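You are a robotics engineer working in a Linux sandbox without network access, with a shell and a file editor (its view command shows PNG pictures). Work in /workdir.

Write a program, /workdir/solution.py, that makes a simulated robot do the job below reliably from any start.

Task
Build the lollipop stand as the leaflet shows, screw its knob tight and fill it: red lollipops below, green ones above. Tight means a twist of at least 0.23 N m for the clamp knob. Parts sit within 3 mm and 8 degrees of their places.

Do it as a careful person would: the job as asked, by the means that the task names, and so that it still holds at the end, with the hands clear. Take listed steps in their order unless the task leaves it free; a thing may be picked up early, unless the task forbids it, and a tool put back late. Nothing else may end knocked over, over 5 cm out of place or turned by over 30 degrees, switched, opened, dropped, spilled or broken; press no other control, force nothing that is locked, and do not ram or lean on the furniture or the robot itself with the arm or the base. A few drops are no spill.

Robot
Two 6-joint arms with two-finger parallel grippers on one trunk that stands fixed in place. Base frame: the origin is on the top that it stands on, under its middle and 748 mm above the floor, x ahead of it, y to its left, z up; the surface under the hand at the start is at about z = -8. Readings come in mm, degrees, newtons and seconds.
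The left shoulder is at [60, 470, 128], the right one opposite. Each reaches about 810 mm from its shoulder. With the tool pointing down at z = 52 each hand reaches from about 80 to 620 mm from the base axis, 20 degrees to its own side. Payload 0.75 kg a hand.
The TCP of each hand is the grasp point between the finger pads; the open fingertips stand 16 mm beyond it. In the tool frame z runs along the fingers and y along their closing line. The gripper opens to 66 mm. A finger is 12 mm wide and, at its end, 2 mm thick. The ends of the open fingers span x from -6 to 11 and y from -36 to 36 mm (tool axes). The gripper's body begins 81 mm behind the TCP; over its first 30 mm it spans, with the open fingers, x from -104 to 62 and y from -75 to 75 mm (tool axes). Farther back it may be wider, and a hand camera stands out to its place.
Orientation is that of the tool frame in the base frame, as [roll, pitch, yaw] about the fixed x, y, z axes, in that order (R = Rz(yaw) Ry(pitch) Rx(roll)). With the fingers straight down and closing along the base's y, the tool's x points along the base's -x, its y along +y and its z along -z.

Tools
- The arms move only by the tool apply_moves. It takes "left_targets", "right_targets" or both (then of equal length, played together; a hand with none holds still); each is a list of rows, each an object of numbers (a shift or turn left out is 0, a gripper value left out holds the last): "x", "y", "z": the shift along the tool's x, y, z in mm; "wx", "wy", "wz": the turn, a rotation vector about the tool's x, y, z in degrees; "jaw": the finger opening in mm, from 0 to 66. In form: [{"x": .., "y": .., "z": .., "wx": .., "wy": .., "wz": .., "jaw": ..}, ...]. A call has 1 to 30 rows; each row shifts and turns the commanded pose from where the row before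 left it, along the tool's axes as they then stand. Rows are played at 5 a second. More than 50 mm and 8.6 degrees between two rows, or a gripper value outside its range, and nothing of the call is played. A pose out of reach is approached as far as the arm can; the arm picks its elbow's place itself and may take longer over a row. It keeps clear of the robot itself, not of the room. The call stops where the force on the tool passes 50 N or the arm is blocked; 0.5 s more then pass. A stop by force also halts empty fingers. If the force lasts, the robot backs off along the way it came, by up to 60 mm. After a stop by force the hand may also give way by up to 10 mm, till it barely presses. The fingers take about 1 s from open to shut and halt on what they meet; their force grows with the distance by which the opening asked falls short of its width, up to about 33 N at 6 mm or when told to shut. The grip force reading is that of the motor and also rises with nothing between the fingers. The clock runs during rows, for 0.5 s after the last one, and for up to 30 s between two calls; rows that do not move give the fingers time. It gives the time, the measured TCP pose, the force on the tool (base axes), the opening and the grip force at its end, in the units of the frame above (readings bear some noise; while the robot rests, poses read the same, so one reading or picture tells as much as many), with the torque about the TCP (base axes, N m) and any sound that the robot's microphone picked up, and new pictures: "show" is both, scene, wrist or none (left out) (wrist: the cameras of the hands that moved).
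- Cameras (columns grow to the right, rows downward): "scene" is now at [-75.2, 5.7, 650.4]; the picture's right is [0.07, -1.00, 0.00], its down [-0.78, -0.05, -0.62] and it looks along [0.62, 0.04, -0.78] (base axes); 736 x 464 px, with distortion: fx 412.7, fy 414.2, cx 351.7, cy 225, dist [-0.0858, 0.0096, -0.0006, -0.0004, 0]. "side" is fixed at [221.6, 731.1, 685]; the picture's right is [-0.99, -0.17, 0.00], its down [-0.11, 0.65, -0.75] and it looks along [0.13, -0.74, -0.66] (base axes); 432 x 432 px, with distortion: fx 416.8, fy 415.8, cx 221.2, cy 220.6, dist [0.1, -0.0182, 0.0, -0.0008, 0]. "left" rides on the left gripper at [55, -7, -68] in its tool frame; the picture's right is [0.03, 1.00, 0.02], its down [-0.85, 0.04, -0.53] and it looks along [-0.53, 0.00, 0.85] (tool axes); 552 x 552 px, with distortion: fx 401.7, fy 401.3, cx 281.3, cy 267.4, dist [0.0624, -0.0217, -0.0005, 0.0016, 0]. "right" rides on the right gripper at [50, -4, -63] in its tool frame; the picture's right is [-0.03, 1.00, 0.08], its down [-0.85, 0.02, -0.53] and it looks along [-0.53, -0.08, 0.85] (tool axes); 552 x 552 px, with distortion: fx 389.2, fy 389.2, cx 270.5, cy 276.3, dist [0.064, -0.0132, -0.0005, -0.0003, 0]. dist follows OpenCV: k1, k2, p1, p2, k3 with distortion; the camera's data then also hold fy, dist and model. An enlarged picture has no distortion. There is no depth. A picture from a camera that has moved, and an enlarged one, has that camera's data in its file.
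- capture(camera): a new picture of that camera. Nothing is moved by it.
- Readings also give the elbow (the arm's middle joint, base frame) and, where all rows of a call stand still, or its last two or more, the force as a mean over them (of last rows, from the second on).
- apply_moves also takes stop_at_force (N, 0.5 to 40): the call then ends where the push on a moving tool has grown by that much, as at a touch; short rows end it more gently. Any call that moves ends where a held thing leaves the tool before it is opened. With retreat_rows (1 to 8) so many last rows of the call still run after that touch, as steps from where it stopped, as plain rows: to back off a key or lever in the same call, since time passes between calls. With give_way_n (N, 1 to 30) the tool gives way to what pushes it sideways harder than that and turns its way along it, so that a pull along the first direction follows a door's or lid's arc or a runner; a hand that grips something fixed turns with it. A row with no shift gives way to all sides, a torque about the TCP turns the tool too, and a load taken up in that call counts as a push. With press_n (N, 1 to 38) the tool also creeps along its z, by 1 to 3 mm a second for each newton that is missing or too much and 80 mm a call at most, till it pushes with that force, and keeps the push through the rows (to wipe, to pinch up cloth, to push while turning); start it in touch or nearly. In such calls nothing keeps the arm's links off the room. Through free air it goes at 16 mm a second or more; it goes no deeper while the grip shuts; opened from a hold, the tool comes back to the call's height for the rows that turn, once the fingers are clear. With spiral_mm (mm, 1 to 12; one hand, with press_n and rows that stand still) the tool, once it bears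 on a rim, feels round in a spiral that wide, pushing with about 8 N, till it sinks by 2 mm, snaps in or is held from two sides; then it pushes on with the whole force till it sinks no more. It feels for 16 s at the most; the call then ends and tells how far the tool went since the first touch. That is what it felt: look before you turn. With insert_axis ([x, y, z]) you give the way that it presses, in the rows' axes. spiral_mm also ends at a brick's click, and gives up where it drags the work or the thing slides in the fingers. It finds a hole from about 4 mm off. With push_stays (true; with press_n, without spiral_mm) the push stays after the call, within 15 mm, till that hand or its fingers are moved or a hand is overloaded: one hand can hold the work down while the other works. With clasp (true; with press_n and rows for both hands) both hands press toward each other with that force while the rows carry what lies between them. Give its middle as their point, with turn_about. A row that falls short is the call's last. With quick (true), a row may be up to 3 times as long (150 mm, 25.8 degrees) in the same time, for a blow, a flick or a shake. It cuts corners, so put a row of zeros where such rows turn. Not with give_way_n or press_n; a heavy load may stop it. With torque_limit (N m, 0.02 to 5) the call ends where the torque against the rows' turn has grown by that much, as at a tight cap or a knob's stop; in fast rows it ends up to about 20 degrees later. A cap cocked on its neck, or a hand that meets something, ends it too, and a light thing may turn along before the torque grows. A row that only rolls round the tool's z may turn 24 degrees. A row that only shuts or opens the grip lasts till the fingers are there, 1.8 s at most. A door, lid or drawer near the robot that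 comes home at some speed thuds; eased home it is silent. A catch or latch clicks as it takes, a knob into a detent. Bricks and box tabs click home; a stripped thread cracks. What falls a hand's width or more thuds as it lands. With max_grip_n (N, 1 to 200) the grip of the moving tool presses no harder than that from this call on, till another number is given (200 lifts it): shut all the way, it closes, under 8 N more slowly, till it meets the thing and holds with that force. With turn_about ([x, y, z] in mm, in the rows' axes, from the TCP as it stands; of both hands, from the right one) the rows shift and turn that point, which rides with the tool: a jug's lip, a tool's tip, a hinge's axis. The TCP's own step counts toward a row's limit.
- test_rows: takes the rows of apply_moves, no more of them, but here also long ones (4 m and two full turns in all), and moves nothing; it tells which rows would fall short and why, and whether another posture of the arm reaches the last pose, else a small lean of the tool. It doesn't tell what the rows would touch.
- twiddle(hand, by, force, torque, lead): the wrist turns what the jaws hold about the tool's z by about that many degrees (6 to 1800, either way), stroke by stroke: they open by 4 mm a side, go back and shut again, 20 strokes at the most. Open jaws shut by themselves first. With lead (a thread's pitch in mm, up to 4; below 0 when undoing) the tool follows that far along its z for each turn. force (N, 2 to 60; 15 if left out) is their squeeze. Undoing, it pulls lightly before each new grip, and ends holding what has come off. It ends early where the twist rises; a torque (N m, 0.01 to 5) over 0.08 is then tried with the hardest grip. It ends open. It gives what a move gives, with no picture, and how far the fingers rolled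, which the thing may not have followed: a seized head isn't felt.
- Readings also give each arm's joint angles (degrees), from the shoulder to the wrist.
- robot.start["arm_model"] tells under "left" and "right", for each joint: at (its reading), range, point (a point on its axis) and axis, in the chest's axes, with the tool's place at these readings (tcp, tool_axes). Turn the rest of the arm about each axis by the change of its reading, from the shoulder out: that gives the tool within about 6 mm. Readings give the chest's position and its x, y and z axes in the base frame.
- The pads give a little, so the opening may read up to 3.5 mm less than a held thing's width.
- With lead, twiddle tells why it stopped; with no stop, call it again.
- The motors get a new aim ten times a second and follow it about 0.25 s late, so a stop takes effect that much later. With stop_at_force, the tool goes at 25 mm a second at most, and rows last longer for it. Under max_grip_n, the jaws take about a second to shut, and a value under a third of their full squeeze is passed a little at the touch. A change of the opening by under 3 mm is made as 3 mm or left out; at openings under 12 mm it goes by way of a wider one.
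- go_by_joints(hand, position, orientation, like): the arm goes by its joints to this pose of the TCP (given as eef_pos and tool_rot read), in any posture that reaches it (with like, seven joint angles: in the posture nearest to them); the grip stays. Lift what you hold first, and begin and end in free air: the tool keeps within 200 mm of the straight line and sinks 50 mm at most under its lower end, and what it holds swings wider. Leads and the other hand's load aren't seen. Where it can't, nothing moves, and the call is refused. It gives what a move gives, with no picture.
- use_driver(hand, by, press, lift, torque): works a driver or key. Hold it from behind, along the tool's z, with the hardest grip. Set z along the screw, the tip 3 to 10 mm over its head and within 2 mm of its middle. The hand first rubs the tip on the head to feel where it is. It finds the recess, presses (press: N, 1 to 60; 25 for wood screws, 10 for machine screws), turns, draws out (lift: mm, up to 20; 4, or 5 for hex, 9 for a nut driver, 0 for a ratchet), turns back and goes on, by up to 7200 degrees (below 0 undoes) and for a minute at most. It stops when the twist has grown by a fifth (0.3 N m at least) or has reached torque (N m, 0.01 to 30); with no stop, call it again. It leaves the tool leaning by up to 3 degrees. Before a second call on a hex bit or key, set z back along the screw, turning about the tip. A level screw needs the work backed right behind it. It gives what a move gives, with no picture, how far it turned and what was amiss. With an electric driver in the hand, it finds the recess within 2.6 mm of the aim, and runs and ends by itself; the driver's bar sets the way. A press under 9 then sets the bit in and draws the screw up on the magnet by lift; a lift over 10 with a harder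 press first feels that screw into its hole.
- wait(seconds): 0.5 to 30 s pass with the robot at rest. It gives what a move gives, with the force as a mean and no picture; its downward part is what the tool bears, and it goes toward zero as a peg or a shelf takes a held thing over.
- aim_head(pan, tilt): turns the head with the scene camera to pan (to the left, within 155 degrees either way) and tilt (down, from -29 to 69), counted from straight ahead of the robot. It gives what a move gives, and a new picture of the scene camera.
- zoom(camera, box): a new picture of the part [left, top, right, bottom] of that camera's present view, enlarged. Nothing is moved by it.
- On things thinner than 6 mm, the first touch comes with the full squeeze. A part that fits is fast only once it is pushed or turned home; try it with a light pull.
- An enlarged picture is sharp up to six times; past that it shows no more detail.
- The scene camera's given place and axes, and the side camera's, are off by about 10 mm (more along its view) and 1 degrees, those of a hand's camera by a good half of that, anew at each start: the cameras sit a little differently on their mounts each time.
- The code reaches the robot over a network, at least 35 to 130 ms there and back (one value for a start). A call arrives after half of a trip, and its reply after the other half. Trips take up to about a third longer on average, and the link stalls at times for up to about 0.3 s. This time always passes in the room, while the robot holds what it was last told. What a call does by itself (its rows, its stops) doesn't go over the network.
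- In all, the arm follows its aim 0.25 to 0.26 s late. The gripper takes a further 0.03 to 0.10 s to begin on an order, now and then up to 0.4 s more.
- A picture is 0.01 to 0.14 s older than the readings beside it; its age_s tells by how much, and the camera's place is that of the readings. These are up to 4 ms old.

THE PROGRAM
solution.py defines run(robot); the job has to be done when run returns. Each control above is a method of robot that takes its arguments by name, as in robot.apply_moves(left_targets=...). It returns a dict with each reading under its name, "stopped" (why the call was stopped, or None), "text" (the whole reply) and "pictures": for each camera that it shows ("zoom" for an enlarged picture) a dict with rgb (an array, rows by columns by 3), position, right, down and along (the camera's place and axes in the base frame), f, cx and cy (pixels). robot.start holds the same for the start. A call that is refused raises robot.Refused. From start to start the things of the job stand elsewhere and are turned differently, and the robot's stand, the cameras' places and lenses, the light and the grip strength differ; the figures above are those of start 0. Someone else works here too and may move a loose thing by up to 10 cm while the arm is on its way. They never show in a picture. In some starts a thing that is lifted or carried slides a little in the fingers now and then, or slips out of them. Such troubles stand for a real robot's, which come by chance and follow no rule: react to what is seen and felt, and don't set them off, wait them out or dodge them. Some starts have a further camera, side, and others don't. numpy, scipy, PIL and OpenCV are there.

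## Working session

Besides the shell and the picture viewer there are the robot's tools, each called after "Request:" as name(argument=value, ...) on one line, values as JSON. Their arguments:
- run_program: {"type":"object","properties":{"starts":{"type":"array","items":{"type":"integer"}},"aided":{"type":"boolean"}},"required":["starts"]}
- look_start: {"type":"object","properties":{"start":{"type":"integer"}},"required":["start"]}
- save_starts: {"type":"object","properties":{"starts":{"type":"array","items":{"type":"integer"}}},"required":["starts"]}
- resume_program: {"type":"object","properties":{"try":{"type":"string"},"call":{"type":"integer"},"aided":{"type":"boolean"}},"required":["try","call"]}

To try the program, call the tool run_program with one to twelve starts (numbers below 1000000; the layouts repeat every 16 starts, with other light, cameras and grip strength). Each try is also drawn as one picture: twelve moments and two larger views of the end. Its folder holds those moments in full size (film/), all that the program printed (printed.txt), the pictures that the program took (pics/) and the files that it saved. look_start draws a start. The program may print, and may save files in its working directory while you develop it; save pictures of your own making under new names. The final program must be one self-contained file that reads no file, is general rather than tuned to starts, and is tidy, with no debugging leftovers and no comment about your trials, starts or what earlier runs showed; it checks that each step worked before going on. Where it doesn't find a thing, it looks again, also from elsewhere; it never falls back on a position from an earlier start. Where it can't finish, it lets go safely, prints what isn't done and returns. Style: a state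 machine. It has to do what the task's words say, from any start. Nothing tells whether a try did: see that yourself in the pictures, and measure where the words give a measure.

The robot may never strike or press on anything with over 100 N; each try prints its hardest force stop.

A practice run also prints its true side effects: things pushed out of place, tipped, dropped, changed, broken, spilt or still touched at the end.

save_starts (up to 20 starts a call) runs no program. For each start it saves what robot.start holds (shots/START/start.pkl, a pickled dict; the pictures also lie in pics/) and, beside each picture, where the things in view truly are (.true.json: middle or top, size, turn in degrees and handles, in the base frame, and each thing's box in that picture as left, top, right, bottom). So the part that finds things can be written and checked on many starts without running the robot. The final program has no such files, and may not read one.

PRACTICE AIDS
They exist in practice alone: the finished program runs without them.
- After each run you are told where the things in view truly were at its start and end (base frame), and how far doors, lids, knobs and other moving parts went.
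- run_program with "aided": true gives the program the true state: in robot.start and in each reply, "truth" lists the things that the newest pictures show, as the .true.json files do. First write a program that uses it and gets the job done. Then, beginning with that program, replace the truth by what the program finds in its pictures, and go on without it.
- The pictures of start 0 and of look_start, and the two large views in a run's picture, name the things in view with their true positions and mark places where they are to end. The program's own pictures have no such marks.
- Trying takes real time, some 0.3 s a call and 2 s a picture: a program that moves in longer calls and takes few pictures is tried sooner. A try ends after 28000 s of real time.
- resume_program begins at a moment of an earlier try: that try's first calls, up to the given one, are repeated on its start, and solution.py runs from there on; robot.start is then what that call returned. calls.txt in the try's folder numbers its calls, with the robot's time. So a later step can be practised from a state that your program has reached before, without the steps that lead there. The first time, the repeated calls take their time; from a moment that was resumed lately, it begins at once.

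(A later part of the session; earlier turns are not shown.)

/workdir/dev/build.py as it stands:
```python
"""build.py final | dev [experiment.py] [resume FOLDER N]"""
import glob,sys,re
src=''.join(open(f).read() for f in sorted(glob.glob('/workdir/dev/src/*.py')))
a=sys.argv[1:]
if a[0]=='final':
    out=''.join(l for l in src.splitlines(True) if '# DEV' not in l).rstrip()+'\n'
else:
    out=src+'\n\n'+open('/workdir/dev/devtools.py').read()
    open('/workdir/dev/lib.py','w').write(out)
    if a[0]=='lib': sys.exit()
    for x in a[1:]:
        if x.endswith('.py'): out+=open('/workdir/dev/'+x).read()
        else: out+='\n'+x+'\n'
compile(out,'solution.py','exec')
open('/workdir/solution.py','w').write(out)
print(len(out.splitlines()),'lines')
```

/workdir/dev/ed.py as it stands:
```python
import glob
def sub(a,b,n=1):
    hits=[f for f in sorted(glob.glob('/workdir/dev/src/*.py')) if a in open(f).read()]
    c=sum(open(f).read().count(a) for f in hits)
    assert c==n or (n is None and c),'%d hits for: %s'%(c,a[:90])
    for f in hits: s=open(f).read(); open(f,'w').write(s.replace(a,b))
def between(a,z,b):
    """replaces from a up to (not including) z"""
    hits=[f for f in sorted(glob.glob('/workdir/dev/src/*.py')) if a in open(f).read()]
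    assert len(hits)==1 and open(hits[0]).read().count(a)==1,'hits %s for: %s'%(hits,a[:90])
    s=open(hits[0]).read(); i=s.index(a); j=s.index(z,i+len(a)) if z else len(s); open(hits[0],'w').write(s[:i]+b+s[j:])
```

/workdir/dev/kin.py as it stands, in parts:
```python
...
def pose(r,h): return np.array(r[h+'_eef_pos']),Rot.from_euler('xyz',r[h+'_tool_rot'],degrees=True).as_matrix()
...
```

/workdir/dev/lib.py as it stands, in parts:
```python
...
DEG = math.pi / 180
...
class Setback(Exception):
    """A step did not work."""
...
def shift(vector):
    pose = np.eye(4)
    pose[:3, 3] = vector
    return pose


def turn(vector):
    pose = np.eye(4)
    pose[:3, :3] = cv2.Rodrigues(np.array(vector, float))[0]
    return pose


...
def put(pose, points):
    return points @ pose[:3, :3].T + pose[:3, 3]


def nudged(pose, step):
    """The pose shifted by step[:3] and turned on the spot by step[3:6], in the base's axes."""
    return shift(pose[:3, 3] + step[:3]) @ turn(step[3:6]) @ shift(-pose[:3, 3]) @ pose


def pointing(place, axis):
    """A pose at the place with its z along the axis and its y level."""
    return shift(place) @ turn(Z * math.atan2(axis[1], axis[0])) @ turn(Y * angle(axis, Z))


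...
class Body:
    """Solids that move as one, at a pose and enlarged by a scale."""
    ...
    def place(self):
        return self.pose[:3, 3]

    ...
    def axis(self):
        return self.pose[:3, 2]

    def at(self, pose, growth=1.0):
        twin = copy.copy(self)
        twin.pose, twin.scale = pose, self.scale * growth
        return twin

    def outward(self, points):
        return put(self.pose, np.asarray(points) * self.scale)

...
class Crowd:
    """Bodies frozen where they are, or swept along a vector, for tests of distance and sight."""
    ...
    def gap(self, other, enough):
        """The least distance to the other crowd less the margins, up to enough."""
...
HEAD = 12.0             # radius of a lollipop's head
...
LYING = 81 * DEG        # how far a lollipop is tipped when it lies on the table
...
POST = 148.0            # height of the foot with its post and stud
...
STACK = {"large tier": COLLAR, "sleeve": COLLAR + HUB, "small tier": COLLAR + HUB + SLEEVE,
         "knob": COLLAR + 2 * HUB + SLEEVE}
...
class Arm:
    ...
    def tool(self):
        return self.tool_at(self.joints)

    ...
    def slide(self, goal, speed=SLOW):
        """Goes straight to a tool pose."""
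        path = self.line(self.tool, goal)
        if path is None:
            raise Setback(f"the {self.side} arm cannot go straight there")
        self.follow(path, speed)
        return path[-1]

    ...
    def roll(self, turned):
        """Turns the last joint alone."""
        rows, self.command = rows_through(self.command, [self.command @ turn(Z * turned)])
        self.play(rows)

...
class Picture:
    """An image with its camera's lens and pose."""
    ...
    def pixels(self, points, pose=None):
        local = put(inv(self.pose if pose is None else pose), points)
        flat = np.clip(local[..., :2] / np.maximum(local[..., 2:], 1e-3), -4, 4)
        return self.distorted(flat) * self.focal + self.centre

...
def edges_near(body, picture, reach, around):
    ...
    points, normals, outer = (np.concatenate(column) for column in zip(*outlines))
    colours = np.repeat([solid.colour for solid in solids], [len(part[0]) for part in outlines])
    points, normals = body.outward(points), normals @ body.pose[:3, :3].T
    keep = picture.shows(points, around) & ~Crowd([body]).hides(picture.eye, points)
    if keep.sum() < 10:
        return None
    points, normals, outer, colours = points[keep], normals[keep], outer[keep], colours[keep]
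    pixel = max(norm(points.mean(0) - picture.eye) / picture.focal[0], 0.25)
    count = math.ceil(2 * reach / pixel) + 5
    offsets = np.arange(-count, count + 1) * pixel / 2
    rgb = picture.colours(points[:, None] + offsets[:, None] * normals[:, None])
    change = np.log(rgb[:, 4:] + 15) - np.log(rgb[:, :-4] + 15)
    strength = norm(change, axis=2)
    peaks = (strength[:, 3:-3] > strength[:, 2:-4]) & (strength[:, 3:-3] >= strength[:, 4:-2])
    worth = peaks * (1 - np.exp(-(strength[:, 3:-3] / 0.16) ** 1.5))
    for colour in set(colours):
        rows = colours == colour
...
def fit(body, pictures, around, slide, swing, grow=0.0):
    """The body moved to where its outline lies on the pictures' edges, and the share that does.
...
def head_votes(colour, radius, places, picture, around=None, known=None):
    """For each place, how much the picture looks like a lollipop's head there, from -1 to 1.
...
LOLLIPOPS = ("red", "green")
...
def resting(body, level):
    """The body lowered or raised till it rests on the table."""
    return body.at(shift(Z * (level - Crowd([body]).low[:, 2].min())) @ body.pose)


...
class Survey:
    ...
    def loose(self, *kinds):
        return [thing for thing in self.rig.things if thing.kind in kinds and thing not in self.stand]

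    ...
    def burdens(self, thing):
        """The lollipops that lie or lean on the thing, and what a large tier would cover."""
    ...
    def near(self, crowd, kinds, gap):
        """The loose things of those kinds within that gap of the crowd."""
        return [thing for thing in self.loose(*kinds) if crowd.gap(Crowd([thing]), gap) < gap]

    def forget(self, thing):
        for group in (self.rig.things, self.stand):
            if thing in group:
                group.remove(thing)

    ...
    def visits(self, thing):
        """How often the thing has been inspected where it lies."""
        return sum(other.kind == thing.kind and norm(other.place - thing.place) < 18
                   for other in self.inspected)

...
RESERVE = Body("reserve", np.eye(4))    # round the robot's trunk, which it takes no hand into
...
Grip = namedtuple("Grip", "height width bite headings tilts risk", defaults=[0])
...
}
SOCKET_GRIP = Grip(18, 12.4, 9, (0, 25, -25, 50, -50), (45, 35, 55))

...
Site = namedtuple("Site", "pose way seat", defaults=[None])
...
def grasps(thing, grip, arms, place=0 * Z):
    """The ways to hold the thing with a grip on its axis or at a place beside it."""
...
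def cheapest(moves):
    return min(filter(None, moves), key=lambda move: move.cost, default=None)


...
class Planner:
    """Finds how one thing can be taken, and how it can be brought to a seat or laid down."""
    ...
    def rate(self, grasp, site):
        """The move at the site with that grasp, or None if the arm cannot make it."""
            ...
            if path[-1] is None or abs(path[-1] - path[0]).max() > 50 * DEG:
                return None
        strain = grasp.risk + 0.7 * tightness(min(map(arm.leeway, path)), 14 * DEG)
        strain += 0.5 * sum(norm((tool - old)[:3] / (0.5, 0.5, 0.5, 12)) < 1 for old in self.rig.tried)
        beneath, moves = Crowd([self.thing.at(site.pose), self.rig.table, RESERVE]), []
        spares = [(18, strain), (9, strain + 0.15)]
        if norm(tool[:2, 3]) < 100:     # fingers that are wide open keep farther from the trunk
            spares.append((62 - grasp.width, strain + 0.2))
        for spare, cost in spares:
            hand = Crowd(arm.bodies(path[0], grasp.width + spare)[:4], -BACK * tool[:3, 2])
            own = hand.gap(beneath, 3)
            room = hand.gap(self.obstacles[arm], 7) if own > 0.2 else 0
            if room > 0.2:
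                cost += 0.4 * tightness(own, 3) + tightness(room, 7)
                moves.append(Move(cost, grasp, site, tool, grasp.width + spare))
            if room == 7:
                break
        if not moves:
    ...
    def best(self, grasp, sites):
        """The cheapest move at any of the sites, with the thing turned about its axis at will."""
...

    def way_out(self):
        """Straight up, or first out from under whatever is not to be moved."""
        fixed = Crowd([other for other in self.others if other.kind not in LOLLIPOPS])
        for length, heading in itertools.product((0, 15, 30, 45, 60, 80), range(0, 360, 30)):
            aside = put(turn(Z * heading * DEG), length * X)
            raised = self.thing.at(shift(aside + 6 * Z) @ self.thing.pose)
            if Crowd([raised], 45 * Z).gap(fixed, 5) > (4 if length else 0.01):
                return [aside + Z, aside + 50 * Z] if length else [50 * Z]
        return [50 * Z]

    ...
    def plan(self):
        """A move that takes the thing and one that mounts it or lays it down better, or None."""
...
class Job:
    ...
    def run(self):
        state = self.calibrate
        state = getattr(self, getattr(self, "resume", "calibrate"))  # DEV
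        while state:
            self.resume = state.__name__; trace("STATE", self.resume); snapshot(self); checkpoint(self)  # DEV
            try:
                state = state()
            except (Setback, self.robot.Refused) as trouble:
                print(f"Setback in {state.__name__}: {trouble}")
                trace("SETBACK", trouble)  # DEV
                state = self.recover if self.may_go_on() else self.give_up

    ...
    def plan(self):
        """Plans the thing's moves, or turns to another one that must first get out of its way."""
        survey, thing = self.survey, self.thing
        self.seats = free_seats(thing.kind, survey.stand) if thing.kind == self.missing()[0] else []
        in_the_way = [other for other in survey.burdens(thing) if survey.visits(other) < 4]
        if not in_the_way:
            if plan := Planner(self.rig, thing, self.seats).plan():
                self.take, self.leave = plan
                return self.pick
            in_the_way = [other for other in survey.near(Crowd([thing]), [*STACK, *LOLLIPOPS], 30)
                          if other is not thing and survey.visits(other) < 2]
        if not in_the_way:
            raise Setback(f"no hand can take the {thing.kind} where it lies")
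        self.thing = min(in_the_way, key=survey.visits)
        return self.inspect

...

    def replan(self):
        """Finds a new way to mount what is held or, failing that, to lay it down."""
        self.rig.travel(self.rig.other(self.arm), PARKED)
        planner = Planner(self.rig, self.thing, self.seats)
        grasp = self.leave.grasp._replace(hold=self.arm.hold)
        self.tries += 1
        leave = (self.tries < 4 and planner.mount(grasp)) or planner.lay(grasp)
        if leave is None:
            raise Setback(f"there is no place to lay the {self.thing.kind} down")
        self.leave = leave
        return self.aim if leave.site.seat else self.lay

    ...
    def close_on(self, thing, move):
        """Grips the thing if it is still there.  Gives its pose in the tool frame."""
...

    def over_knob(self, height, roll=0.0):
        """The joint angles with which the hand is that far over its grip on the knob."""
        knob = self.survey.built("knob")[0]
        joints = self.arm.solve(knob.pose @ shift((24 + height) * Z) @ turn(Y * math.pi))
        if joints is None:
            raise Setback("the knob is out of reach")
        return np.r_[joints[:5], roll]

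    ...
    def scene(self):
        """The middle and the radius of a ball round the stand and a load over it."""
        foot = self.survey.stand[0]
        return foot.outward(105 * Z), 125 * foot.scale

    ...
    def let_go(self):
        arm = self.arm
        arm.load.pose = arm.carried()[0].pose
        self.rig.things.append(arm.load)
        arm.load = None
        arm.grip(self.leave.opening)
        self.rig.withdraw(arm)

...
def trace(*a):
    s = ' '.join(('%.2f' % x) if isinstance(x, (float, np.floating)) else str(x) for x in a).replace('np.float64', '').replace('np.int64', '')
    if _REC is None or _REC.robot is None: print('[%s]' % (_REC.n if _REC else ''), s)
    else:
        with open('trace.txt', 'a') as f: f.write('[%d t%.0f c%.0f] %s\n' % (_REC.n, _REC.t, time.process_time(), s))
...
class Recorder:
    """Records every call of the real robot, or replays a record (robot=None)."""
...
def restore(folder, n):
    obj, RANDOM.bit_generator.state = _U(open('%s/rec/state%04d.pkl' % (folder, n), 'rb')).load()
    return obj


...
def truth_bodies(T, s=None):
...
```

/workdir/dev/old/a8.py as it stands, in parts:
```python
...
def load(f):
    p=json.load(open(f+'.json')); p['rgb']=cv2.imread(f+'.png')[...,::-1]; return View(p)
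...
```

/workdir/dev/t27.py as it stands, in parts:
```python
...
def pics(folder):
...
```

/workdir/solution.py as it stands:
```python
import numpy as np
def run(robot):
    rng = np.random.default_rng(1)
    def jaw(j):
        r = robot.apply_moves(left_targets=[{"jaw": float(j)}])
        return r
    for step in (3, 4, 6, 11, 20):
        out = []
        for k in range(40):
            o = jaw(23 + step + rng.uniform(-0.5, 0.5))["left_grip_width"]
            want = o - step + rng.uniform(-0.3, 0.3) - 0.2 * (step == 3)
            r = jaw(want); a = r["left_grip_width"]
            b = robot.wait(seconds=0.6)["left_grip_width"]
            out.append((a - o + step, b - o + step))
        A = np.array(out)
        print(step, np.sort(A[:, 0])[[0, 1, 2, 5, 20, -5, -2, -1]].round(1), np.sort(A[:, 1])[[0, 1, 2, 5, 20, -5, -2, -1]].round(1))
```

```bash
cd /workdir/dev; export OMP_NUM_THREADS=1; cat > e.py <<'E'
from ed import *
sub("""SOCKET_GRIP = """, """STICK_GRIPS = [Grip(height, 3.4, 12, [0], (0, 20, -20, 40, -40)) for height in (-30, -38, -46)]
SOCKET_GRIP = """)
sub("""    def way_out(self):
""", """    def dragging(self):
        \"\"\"The move that draws the thing, a lollipop, by its stick to where it is freer, or None.\"\"\"
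        thing, others = self.thing, Crowd(self.others)

        def freedom(way):
            return min(Crowd([thing.at(shift(part * way) @ thing.pose)]).gap(others, 35) / part
                       for part in (0.2, 0.4, 0.7, 1))

        ways = [put(turn(Z * heading * DEG), 35 * X + Z) for heading in range(0, 360, 20)]
        sites = [Site(thing.pose, [way]) for way in sorted(ways, key=freedom, reverse=True)[:3]]
        return cheapest(self.best(grasp, sites) for grip in STICK_GRIPS
                        for grasp in grasps(thing, grip, self.rig.arms))

    def way_out(self):
""")
E
python3 e.py; python3 build.py lib; cat > t40.py <<'E'
"""Monte Carlo: lollipops lying against the pole's base / the plates / the leaflet / holders: is there a take?"""
import sys,lib,time
from lib import *
lib.trace=lambda *a:0
f='/workdir/runs/042_start166'; n=908
R=lib.Recorder(None,f,n); job=lib.restore(f,n); rig=job.rig; sv=job.survey; rng=np.random.default_rng(1)
stand=list(sv.stand); board=sv.loose('leaflet')[0]; H=sv.loose('holder'); H.sort(key=lambda h:abs(h.axis[2]))
def sample(wall,c,r):
    W=Crowd([wall]); A=Crowd(stand+H+[board])
    while 1:
        b=resting(Body('green',shift(np.r_[c+rng.uniform(-1,1,2)*r,0])@turn(Z*rng.uniform(0,6.3))@turn(Y*LYING),sv.scale),rig.level)
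        if 0.01<Crowd([b]).gap(W,20)<1.5 and b.outward(-29*Z)[0]>30 and Crowd([b]).gap(A,1)>0.01 and Crowd([Body('green head',b.pose)]).gap(W,20)<4: return b
for what in sys.argv[2:]:
  print(what); ok=0
  for i in range(int(sys.argv[1])):
    th=sample(*{'pole':(rig.room[1],np.array([50,0]),70),'plate':(rig.room[3],np.array([150,-400]),90),'leaflet':(board,board.place[:2]-(20,0),np.array([30,200])),'tipped':(H[0],H[0].place[:2],120),'holder':(H[-1],H[-1].place[:2],120)}[what]) if i or what!='tipped' else job.thing
    t0=time.time(); rig.things=stand+H+[board,th]; P=Planner(rig,th); site=Site(th.pose,P.way_out())
    if any(P.best(g,[site]) for g in P.grasps): ok+=1; continue
    m=P.dragging()
    print(th.place[:2].round(),th.axis[:2],m and ('%.2f'%m.cost,round(m.opening),m.tool[:3,2],m.site.way[0],(inv(m.grasp.hold))[2,3].round()),'%.0f s'%(time.time()-t0),sep=' | ',flush=True)
  print('graspable',ok)
E
(python3 t40.py 30 tipped holder leaflet > a.txt 2>&1 &  python3 t40.py 24 pole plate > b.txt 2>&1; wait); cat a.txt b.txt | sed 's/np.float64//g; s/array//g'
```

```text
tipped
[443.  90.] | [0.59 0.79] | ('0.14', 21, ([ 0.01,  0.02, -1.  ]), ([  6.08, -34.47,   1.  ]), (-35.0)) | 6 s
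[349.  46.] | [ 0.95 -0.26] | None | 8 s
[415.  84.] | [-0.98 -0.09] | ('0.93', 12, ([-0., -0., -1.]), ([  6.08, -34.47,   1.  ]), (-35.0)) | 8 s
[456. 108.] | [-0.88 -0.45] | None | 6 s
[437. 146.] | [0.95 0.26] | None | 6 s
[487. 127.] | [-0.35 -0.92] | ('0.85', 21, ([-0., -0., -1.]), ([ 26.81, -22.5 ,   1.  ]), (-42.0)) | 5 s
[356.  71.] | [-0.97 -0.2 ] | None | 9 s
[442. 108.] | [0.75 0.65] | None | 6 s
[461. 104.] | [0.71 0.68] | None | 5 s
[492. 131.] | [-0.63 -0.76] | ('0.39', 21, ([-0., -0., -1.]), ([ 17.5 , -30.31,   1.  ]), (-35.0)) | 5 s
graspable 20
holder
graspable 30
leaflet
[566.  81.] | [-0.01 -0.99] | None | 3 s
[565.  87.] | [ 0.03 -0.99] | ('1.42', 12, ([ 0.26,  0.01, -0.97]), ([-35.,   0.,   1.]), (-27.0)) | 3 s
graspable 28
pole
[ 58. -18.] | [-0.42 -0.89] | None | 12 s
[ 55. -26.] | [0.2  0.97] | None | 14 s
[58. 23.] | [ 0.3  -0.94] | None | 13 s
[ 52. -32.] | [0.22 0.96] | None | 12 s
[ 46. -41.] | [-0.78 -0.6 ] | ('0.39', 12, ([-0.51, -0.39, -0.77]), ([ 26.81, -22.5 ,   1.  ]), (-35.0)) | 11 s
[60. 13.] | [-0.13  0.98] | None | 12 s
[ 30. -55.] | [-0.89 -0.44] | None | 11 s
[62. -4.] | [-0.15  0.98] | None | 13 s
graspable 16
plate
[ 176. -486.] | [-0.04 -0.99] | None | 7 s
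graspable 23
```

```bash
cd /workdir; ls shots | wc -l; du -sh shots runs; df -h /workdir | tail -1; python3 - <<'E'
import json,glob
d=json.load(open(glob.glob('/workdir/shots/119/pics/*scene.true.json')[0]))
d=d if isinstance(d,list) else d.get('things',d)
for t in d:
    if 'green' in t['name'] or 'holder' in t['name']: print(t)
E
head -30 dev/t41.py dev/t42.py dev/t43.py | cut -c1-220
```

```text
74
351M	shots
10G	runs
/dev/vda        252G   12G   70G  15% /
{'name': 'green lollipop', 'centre': [359.0, 86.0, 3.0], 'size': [27.0, 25.0, 88.0], 'yaw': 37.0, 'tilt': 81, 'foot_top_z': [-21.0, 28.0], 'box': [333, 186, 366, 207]}
{'name': 'green lollipop', 'centre': [369.0, 479.0, 3.0], 'size': [27.0, 25.0, 88.0], 'yaw': -77.0, 'tilt': 81, 'foot_top_z': [-21.0, 28.0], 'box': [159, 157, 174, 195]}
{'name': 'green lollipop', 'centre': [86.0, -43.0, 3.0], 'size': [27.0, 25.0, 88.0], 'yaw': 24.0, 'tilt': 81, 'foot_top_z': [-16.0, 23.0], 'box': [386, 327, 436, 349]}
{'name': 'green lollipop', 'centre': [392.0, -253.0, 3.0], 'size': [27.0, 25.0, 88.0], 'yaw': 154.0, 'tilt': 81, 'foot_top_z': [-16.0, 23.0], 'box': [503, 185, 547, 205]}
{'name': 'lollipop holder', 'centre': [415.0, -163.0, 18.0], 'size': [217.0, 45.0, 38.0], 'yaw': -70.0, 'tilt': 90, 'foot_top_z': [-5.0, 40.0], 'box': [428, 157, 537, 201]}
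{'name': 'lollipop holder', 'centre': [374.0, 254.0, 14.0], 'size': [217.0, 45.0, 38.0], 'yaw': -85.0, 'tilt': 0, 'foot_top_z': [-5.0, 33.0], 'box': [218, 169, 326, 193]}
==> dev/t41.py <==
import lib,re
from lib import *
O=pickle.load(open('/workdir/runs/027_start138/oracle.pkl','rb'))
f='/workdir/runs/025_start138'; R=lib.Recorder(None,f,109); rig=lib.restore(f,109).rig
if __name__=='__main__':
  for o in O[:3]+O[460:463]: print(o[3][-420:].split('head pan')[-1]); print()
  for s in SHAPES['room'][2:4]: s.margin=0
  SHAPES['mount'][2].margin=0
  for name,sl in (('pole',slice(0,450)),('mount',slice(450,700))):
    g=[];bad=[]
    for side,q,qa,t in O[sl]:
        arm=rig.arms[side=='right']; g.append(Crowd(arm.bodies(q,30)[2:5]).gap(Crowd(rig.room[1:]),40)); bad.append('fall short' in t)
    g=np.array(g);bad=np.array(bad)
    print(name,[(lo,int(bad[(g>=lo)&(g<lo+4)].sum()),int(((g>=lo)&(g<lo+4)).sum())) for lo in range(-4,28,4)])

==> dev/t42.py <==
from t41 import *
N=pickle.load(open('/workdir/runs/028_start138/oracle.pkl','rb'))
for name,sl in (('pole',slice(0,450)),('mount',slice(450,700))):
  F=[];bad=[]
  for op,T in ((14,N['14']),(66,[o[3] for o in O])):
    for (side,q,qa,_),t in list(zip(O,T))[sl]:
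        arm=rig.arms[side=='right']; arm.shoulder=arm.nominal; rig.room[2+(side=="right")].pose=arm.nominal; B=arm.bodies(qa,op); A=Crowd(B[:5]); W=Crowd([rig.room[1],rig.room[2+(side=='right')],B[5]])
        names=['%s%d/%s%d'%(b.kind,b.solids.index(s),c.kind,c.solids.index(u)) for b,s in A.pieces[2:] for c,u in W.pieces]
        D=np.array([[min(distance(a,b),90) for b in W.corners] for a in A.corners]); D[2:4]=np.minimum(D[:2],D[2:4]); F.append(D[2:].ravel()); m=re.search(r'fall short: row ([\d, ]+) \(row \d+: ([^;]*)',t)
        bad.append(bool(m) and m[1].split(', ')[-1]==('6' if op==14 else '30'))
  F=np.array(F);bad=np.array(bad); print(name,bad.sum(),len(bad),bad[:len(bad)//2].sum())
  lo=F[~bad].min(0); left=bad.copy()
  for _ in range(7):
        ex=((F<lo-1e-6)&left[:,None]).sum(0); k=ex.argmax(); print('  ',names[k],'min ok %.1f'%lo[k],np.sort(F[~bad,k])[:8].round(),'explains',ex[k]); left&=~(F[:,k]<lo[k]-1e-6)
  print('  left',left.sum(),left[:len(bad)//2].sum())
  for i in np.nonzero(left[:len(bad)//2])[0][:14]: print('     ',[(names[k],round(F[i,k])) for k in np.argsort(F[i]-lo+100*(F[i]>89))[:4]])

==> dev/t43.py <==
from t41 import *
G=np.array([(x,y,z) for x in range(-100,81,15) for y in range(-75,76,15) for z in range(-200,21,15)],float)
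def seg(P,a,b):
    t=np.clip((P-a)@(b-a)/((b-a)@(b-a)+1e-9),0,1); return norm(P-a-t[...,None]*(b-a),axis=-1)
for name,sl in (('pole',slice(0,450)),('mount',slice(450,700))):
    P=[];bad=[];UA=[]
    for side,q,qa,t in O[sl]:
        arm=rig.arms[side=='right']; arm.shoulder=arm.nominal; P.append(put(arm.tool_at(qa),G)); bad.append('fall short' in t); UA.append(arm.frames(qa)[1])
    P=np.array(P);bad=np.array(bad)
    if name=='pole': S=[((x,0,z),(x,0,z)) for x in range(-40,11,10) for z in range(-20,200,20)]+[((x,0,0),(x+k,0,600)) for x in(-20,-10,0,10) for k in (0,-40,-80,-120)]
    else: S=[((x,-470,z),(x,-470,z)) for x in range(20,81,10) for z in range(-20,200,20)]+[((x,-470,0),(x,-470,130)) for x in(20,40,60,80)]
    F=np.stack([seg(P,np.array(a,float),np.array(b,float)).astype(np.float32) for a,b in S],-1).reshape(len(P),-1)
    lo=np.sort(F[~bad],0)[1]; left=bad.copy(); print(name,bad.sum())
    for _ in range(6):
        ex=((F<lo-1e-6)&left[:,None]).sum(0); k=ex.argmax(); print('  ',G[k//len(S)],S[k%len(S)],'min ok %.1f'%lo[k],'explains',ex[k]); left&=~(F[:,k]<lo[k]-1e-6)
    print('  left',left.sum())
```

Request:
save_starts(starts=[160,161,162,163,164,165,166,167,168,169,170,171,172,173,174,175,176,177,178,179])

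```text
shots/160: start.pkl, pics/000_scene.true.json, pics/000_right.true.json, pics/000_left.true.json, pics/000_side.true.json
shots/161: start.pkl, pics/000_scene.true.json, pics/000_right.true.json, pics/000_left.true.json, pics/000_side.true.json
shots/162: start.pkl, pics/000_scene.true.json, pics/000_right.true.json, pics/000_left.true.json, pics/000_side.true.json
shots/163: start.pkl, pics/000_scene.true.json, pics/000_right.true.json, pics/000_left.true.json, pics/000_side.true.json
shots/164: start.pkl, pics/000_scene.true.json, pics/000_right.true.json, pics/000_left.true.json, pics/000_side.true.json
shots/165: start.pkl, pics/000_scene.true.json, pics/000_right.true.json, pics/000_left.true.json, pics/000_side.true.json
shots/166: start.pkl, pics/000_scene.true.json, pics/000_right.true.json, pics/000_left.true.json, pics/000_side.true.json
shots/167: start.pkl, pics/000_scene.true.json, pics/000_right.true.json, pics/000_left.true.json, pics/000_side.true.json
shots/168: start.pkl, pics/000_scene.true.json, pics/000_right.true.json, pics/000_left.true.json, pics/000_side.true.json
shots/169: start.pkl, pics/000_scene.true.json, pics/000_right.true.json, pics/000_left.true.json, pics/000_side.true.json
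shots/170: start.pkl, pics/000_scene.true.json, pics/000_right.true.json, pics/000_left.true.json, pics/000_side.true.json
shots/171: start.pkl, pics/000_scene.true.json, pics/000_right.true.json, pics/000_left.true.json, pics/000_side.true.json
shots/172: start.pkl, pics/000_scene.true.json, pics/000_right.true.json, pics/000_left.true.json, pics/000_side.true.json
shots/173: start.pkl, pics/000_scene.true.json, pics/000_right.true.json, pics/000_left.true.json, pics/000_side.true.json
shots/174: start.pkl, pics/000_scene.true.json, pics/000_right.true.json, pics/000_left.true.json, pics/000_side.true.json
shots/175: start.pkl, pics/000_scene.true.json, pics/000_right.true.json, pics/000_left.true.json, pics/000_side.true.json
shots/176: start.pkl, pics/000_scene.true.json, pics/000_right.true.json, pics/000_left.true.json, pics/000_side.true.json
shots/177: start.pkl, pics/000_scene.true.json, pics/000_right.true.json, pics/000_left.true.json, pics/000_side.true.json
shots/178: start.pkl, pics/000_scene.true.json, pics/000_right.true.json, pics/000_left.true.json, pics/000_side.true.json
shots/179: start.pkl, pics/000_scene.true.json, pics/000_right.true.json, pics/000_left.true.json, pics/000_side.true.json
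```

```bash
cd /workdir/dev; export OMP_NUM_THREADS=1; cat > e.py <<'E'
from ed import *
sub("""STICK_GRIPS = [Grip(height, 3.4, 12, [0], (0, 20, -20, 40, -40)) for height in (-30, -38, -46)]
""", """STICK_GRIPS = [Grip(height, 3.4, bite, [0], tilts) for height in range(-28, -60, -6)
               for bite, tilts in ((12.5, [0]), (14, (20, -20)), (15.5, (40, -40, 55, -55)))]
""")
between("        ways = [put(turn(Z * heading * DEG), 35 * X + Z)", "    def way_out", """        ways = sorted((put(turn(Z * heading * DEG), 35 * X + Z) for heading in range(0, 360, 20)),
                      key=freedom, reverse=True)
        takes = (self.best(grasp, [Site(thing.pose, [Z])]) for grip in STICK_GRIPS
                 for grasp in grasps(thing, grip, self.rig.arms))
        return cheapest(self.rate(take.grasp, take.site._replace(way=[way]))
                        for take in filter(None, takes) for way in ways[:4])

""")
sub("""        for spare, cost in spares:
""", """        if grasp.width < 5:             # a stick, which a finger may nudge
            spares.append((5, strain + 0.5))
        for spare, cost in spares:
""")
E
python3 e.py; python3 build.py lib; cat > t51.py <<'E'
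"""true layouts from shots: which lollipops have no head grasp?"""
import sys,lib,time,json,glob
from lib import *
from scipy.optimize import least_squares
lib.trace=lambda *a:0
f='/workdir/runs/042_start166'; n=908
R=lib.Recorder(None,f,n); job=lib.restore(f,n); rig=job.rig
for a in rig.arms: a.shoulder=a.nominal; a.error=np.zeros(6)
for d in sorted(glob.glob('/workdir/shots/*'),key=lambda d:int(d.split('/')[-1]))[int(sys.argv[1])::int(sys.argv[2])]:
    S=pickle.load(open(d+'/start.pkl','rb')); pics=[]; T={}
    for c in ('scene','side'):
        if c not in S['pictures']: continue
        t=json.load(open(d+'/pics/000_%s.true.json'%c)); t=t if isinstance(t,list) else t['things']; p=Picture(S['pictures'][c])
        for x in t: T[tuple(x['centre'])]=x
        u=[x for x in t if max(x['size'])<100 and min(x['box'])>0 and x['box'][2]<p.size[0]-1 and x['box'][3]<p.size[1]-1]
        if len(u)<4: continue
        C=np.array([x['centre'] for x in u]); B=np.array([x['box'] for x in u],float); B=(B[:,:2]+B[:,2:])/2-0.5; sp=np.r_[10,10,10,DEG,DEG,DEG]
        r=least_squares(lambda v:np.r_[(p.pixels(C,nudged(p.pose,v*sp))-B).ravel(),v],np.zeros(6),loss='soft_l1'); p.pose=nudged(p.pose,r.x*sp); pics.append(p)
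    T=list(T.values()); L=[t for t in T if t['name'] in('red lollipop','green lollipop')]; s=L[0]['size'][2]/82
    foot=[t for t in T if 'foot' in t['name']][0]; level=foot['foot_top_z'][0]; rig.table.pose=shift(level*Z)
    fixed=truth_bodies([t for t in T if t['name'] in('leaflet','lollipop stand foot')],s); ft=[b for b in fixed if b.kind=='foot'][0]
    for t in T:
        if 'holder' in t['name']:
            G=[Body('holder',shift(t['centre'])@turn(Z*(t['yaw']+h)*DEG)@turn(X*t['tilt']*DEG)@shift(-17.85*s*Z),s) for h in (0,180)]
            fixed.append(max(G,key=lambda g:fit(g,pics,Crowd([]),0.5,0)[1]))
    built=[Body(k,ft.pose@shift(z*s*Z),s) for k,z in STACK.items()]; out=[]
    for t in L:
        k=t['name'].split()[0]; az=np.arange(0,360,2)*DEG; ti=t['tilt']*DEG; ax=np.c_[np.sin(ti)*np.cos(az),np.sin(ti)*np.sin(az),np.cos(ti)+0*az]
        P=np.array(t['centre'])+28.7*s*ax; v=sum(np.maximum(head_votes(k,HEAD*s,P,p),-0.3) for p in pics); v=sum(np.roll(v,j) for j in range(-2,3))/5
        if v.max()<0.15: continue
        th=Body(k,pointing(P[v.argmax()],ax[v.argmax()]),s)
        if t['tilt']in(80,81,82) and t['centre'][2]<level+10: th=resting(th,level)
        early=Crowd([built[0].at(ft.pose)],POST*Z).gap(Crowd([th]),15)<15 or Crowd([RESERVE]).gap(Crowd([th]),15)<15
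        rig.things=fixed+([] if early else built)+[th]; Pl=Planner(rig,th); site=Site(th.pose,Pl.way_out())
        best=9
        for g in Pl.grasps:
            if m:=Pl.best(g,[site]): best=min(best,m.cost)
            if best<1.2: break
        if best>=1.2:
            m=Pl.dragging(); near=[b.kind for b in fixed+rig.room[1:] if Crowd([b]).gap(Crowd([th]),10)<10]
            out.append('%s %s %s near %s head %.1f drag %s'%(k,th.place.round(),th.axis,near,best,m and '%.1f'%m.cost))
        else: out.append('')
    print(d.split('/')[-1],len(L),len(out),*[o for o in out if o],sep=' | ',flush=True)
E
(python3 t51.py 0 2 > a.txt 2>&1 &  python3 t51.py 1 2 > b.txt 2>&1; wait); cat a.txt b.txt | awk -F'|' '{n+=$3; m++} NF>3{print} END{print m,n}'; tail -2 a.txt
```

```text
10 0
                                                  ~^^^^^^^
KeyError: 'box'
```

```bash
cd /workdir/dev; export OMP_NUM_THREADS=1; sed -i "s/u=\[x for x in t if max/u=[x for x in t if 'box' in x and max/" t51.py; (python3 t51.py 0 2 > a.txt 2>&1 &  python3 t51.py 1 2 > b.txt 2>&1; wait); cat a.txt b.txt | awk -F'|' '{n+=$3; m++} NF>3{print} END{print m,n}'; tail -n 2 a.txt b.txt
```

```text
16 0
==> a.txt <==
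    ^^^^^^^^^^^^^^^^^^^^^^^^^^^^^^^^^^^^^^
ValueError: all the input array dimensions except for the concatenation axis must match exactly, but along dimension 1, the array at index 0 has size 5 and the array at index 1 has size 3

==> b.txt <==
         ~~~~~~~~~~~~~~~~~~~~~~~~~~~~~~~~~~~~~^^^
IndexError: list index out of range
```

```bash
cd /workdir/dev; cat a.txt | head -30; ls ../shots | tr '\n' ' '; python3 - <<'E'
import json
for s in (0,119):
  d=json.load(open('/workdir/shots/%d/pics/000_scene.true.json'%s)); print(type(d), d.keys() if isinstance(d,dict) else '', [t['name'] for t in (d if isinstance(d,list) else d['things'])])
E
grep -n "def pointing" -A6 src/10_geometry.py
```

```text
Traceback (most recent call last):
  File "/workdir/dev/t51.py", line 25, in <module>
    fixed.append(max(G,key=lambda g:fit(g,pics,Crowd([]),0.5,0)[1]))
                 ~~~^^^^^^^^^^^^^^^^^^^^^^^^^^^^^^^^^^^^^^^^^^^^^^^
  File "/workdir/dev/t51.py", line 25, in <lambda>
    fixed.append(max(G,key=lambda g:fit(g,pics,Crowd([]),0.5,0)[1]))
                                    ~~~^^^^^^^^^^^^^^^^^^^^^^^^
  File "/workdir/dev/lib.py", line 739, in fit
    points, normals, offsets, worth, pixel = map(np.concatenate, zip(*filter(None, found)))
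    ^^^^^^^^^^^^^^^^^^^^^^^^^^^^^^^^^^^^^^
ValueError: all the input array dimensions except for the concatenation axis must match exactly, but along dimension 1, the array at index 0 has size 5 and the array at index 1 has size 3
0 1 100 101 103 104 105 108 109 11 110 111 112 113 114 115 116 117 118 119 12 120 121 122 124 125 126 127 128 129 13 130 131 132 133 134 136 137 138 139 14 140 141 142 143 144 145 146 147 148 149 15 150 151 152 153 154 155 156 157 158 159 16 160 161 162 163 164 165 166 167 168 169 17 170 171 172 173 174 175 176 177 178 179 2 26 3 32 4 5 6 7 8 9 <class 'dict'> dict_keys(['time_s', 'things']) ['large tier', 'small tier', 'spacer sleeve', 'red lollipop', 'green lollipop', 'green lollipop', 'red lollipop', 'green lollipop', 'red lollipop', 'green lollipop', 'red lollipop', 'clamp knob', 'lollipop stand foot', 'lollipop holder', 'lollipop holder', 'leaflet']
<class 'dict'> dict_keys(['time_s', 'things']) ['large tier', 'small tier', 'spacer sleeve', 'red lollipop', 'green lollipop', 'green lollipop', 'red lollipop', 'green lollipop', 'red lollipop', 'green lollipop', 'red lollipop', 'clamp knob', 'lollipop stand foot', 'lollipop holder', 'lollipop holder', 'leaflet']
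36:def pointing(place, axis):
37-    """A pose at the place with its z along the axis and its y level."""
38-    return shift(place) @ turn(Z * math.atan2(axis[1], axis[0])) @ turn(Y * angle(axis, Z))
39-
40-
41-def swung(pose, axis):
42-    """The pose with its z brought along the axis by the least turn."""
```

```bash
cd /workdir/dev; export OMP_NUM_THREADS=1; cat > e.py <<'E'
from ed import *
sub("count = math.ceil(2 * reach / pixel) + 5", "count = max(math.ceil(2 * reach / pixel), 2) + 5")
sub("""            except (Setback, self.robot.Refused) as trouble:
                print(f"Setback in {state.__name__}: {trouble}")
                trace("SETBACK", trouble)  # DEV
""", """            except Exception as trouble:    # whatever it is, the hands must still be freed
                print(f"Setback in {state.__name__}: {trouble}")
                trace("SETBACK", trouble, "" if isinstance(trouble, (Setback, self.robot.Refused)) else "BUG " + traceback.format_exc().replace("\\n", " | "))  # DEV
""")
sub("""            except (Setback, self.robot.Refused) as trouble:
                print(f"Setback in clearing""", """            except Exception as trouble:
                print(f"Setback in clearing""")
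E
python3 e.py; python3 build.py lib; python3 - <<'E'
import json
for s in (1,101,11):
  d=json.load(open('/workdir/shots/%d/pics/000_scene.true.json'%s)); print([t for t in d['things'] if 'green' in t['name']][:1], [t['name'] for t in d['things'] if 'foot' in t['name']])
E
cat b.txt | head -24
```

```text
[{'name': 'green lollipop', 'centre': [392.0, 245.0, 9.0], 'size': [25.0, 23.0, 81.0], 'yaw': -80.0, 'tilt': 69, 'foot_top_z': [-21.0, 39.0], 'box': [202, 144, 214, 183]}] []
[{'name': 'green lollipop', 'centre': [497.0, 331.0, 5.0], 'size': [25.0, 24.0, 82.0], 'yaw': 25.0, 'tilt': 81, 'foot_top_z': [-16.0, 27.0], 'box': [344, 85, 378, 106]}] ['lollipop stand foot']
[{'name': 'green lollipop', 'centre': [443.0, 96.0, 27.0], 'size': [24.0, 23.0, 79.0], 'yaw': 167.0, 'tilt': 139, 'foot_top_z': [-11.0, 65.0], 'box': [359, 154, 387, 185]}] ['lollipop stand foot']
Traceback (most recent call last):
  File "/workdir/dev/t51.py", line 20, in <module>
    foot=[t for t in T if 'foot' in t['name']][0]; level=foot['foot_top_z'][0]; rig.table.pose=shift(level*Z)
         ~~~~~~~~~~~~~~~~~~~~~~~~~~~~~~~~~~~~~^^^
IndexError: list index out of range
```

```bash
cd /workdir/dev; export OMP_NUM_THREADS=1; python3 - <<'E'
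s=open('t51.py').read()
s=s.replace("    T=list(T.values());","""    for c in ('left','right'):
        for x in json.load(open(d+'/pics/000_%s.true.json'%c))['things']: T[tuple(x['centre'])]=x
    if not any('foot' in t['name'] for t in T.values()): continue
    T=list(T.values());""")
open('t51.py','w').write(s)
E
(python3 t51.py 0 2 > a.txt 2>&1 &  python3 t51.py 1 2 > b.txt 2>&1; wait); cat a.txt b.txt | awk -F'|' '{n+=$3; m++} NF>3{print} END{print m,n}'; tail -n 1 a.txt b.txt
```

```text
148 | 8 | 8 | red [501.  61.  11.] [ 0.24 -0.96  0.16] near ['leaflet'] head 1.3 drag 0.3
166 | 8 | 8 | red [444.  90.   7.] [0.55 0.82 0.16] near ['holder'] head 9.0 drag 0.0
174 | 8 | 8 | green [ 560. -127.    4.] [-0.27  0.95  0.16] near ['leaflet'] head 9.0 drag None
14 | 8 | 8 | green [555. -91.   4.] [-0.24  0.97  0.  ] near ['leaflet'] head 9.0 drag 1.0
100 | 8 | 8 | red [503.  65.  11.] [ 0.24 -0.96  0.16] near ['leaflet'] head 1.9 drag 0.4
163 | 8 | 8 | red [ 161. -409.    6.] [-0.34 -0.94  0.  ] near ['mount'] head 9.0 drag 0.0
179 | 8 | 8 | red [490. 128.   6.] [ 0.17 -0.97  0.16] near ['leaflet'] head 9.0 drag 1.3
90 708
==> a.txt <==
178 | 8 | 8

==> b.txt <==
179 | 8 | 8 | red [490. 128.   6.] [ 0.17 -0.97  0.16] near ['leaflet'] head 9.0 drag 1.3
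```

```bash
cd /workdir/dev; export OMP_NUM_THREADS=1; cat > e.py <<'E'
from ed import *
between("        in_the_way = [other for other in survey.burdens(thing)", "    def replan", """        planner = Planner(self.rig, thing, self.seats)
        in_the_way = [other for other in survey.burdens(thing) if survey.visits(other) < 4]
        if not in_the_way:
            if plan := planner.plan():
                self.take, self.leave = plan
                return self.pick
            in_the_way = [other for other in survey.near(Crowd([thing]), [*STACK, *LOLLIPOPS], 30)
                          if other is not thing and survey.visits(other) < 2]
        if in_the_way:
            self.thing = min(in_the_way, key=survey.visits)
            return self.inspect
        if thing.kind in LOLLIPOPS and (move := planner.dragging()):
            trace("plan", thing.kind, "takes by the stick", move.cost, move.tool[:3, 2], move.site.way, move.opening)  # DEV
            self.take = self.leave = move
            return self.drag
        raise Setback(f"no hand can take the {thing.kind} where it lies")

    def pick(self):
        \"\"\"Takes the thing and lifts it.\"\"\"
        self.take_out()
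        return self.aim if self.leave.site.seat else self.lay

    def drag(self):
        \"\"\"Draws a lollipop whose head no hand can get at a little way over the table.\"\"\"
        self.take_out()
        self.let_go()
        return self.look

""")
sub("""    def over_knob(self""", """    def take_out(self):
        \"\"\"Grips the thing, and moves it along its planned way out.\"\"\"
        arm = self.arm
        arm.hold = self.close_on(self.thing, self.take)
        arm.load, self.tries = self.thing, 0
        self.survey.forget(self.thing)
        gripped = arm.tool
        for step in self.take.site.way:
            arm.slide(shift(step) @ gripped)

    def over_knob(self""")
E
python3 e.py; python3 build.py lib; python3 build.py dev; rm -rf ../runs/0[0-2]*/rec ../runs/0[0-2]*/pics
```

```text
2402 lines
```

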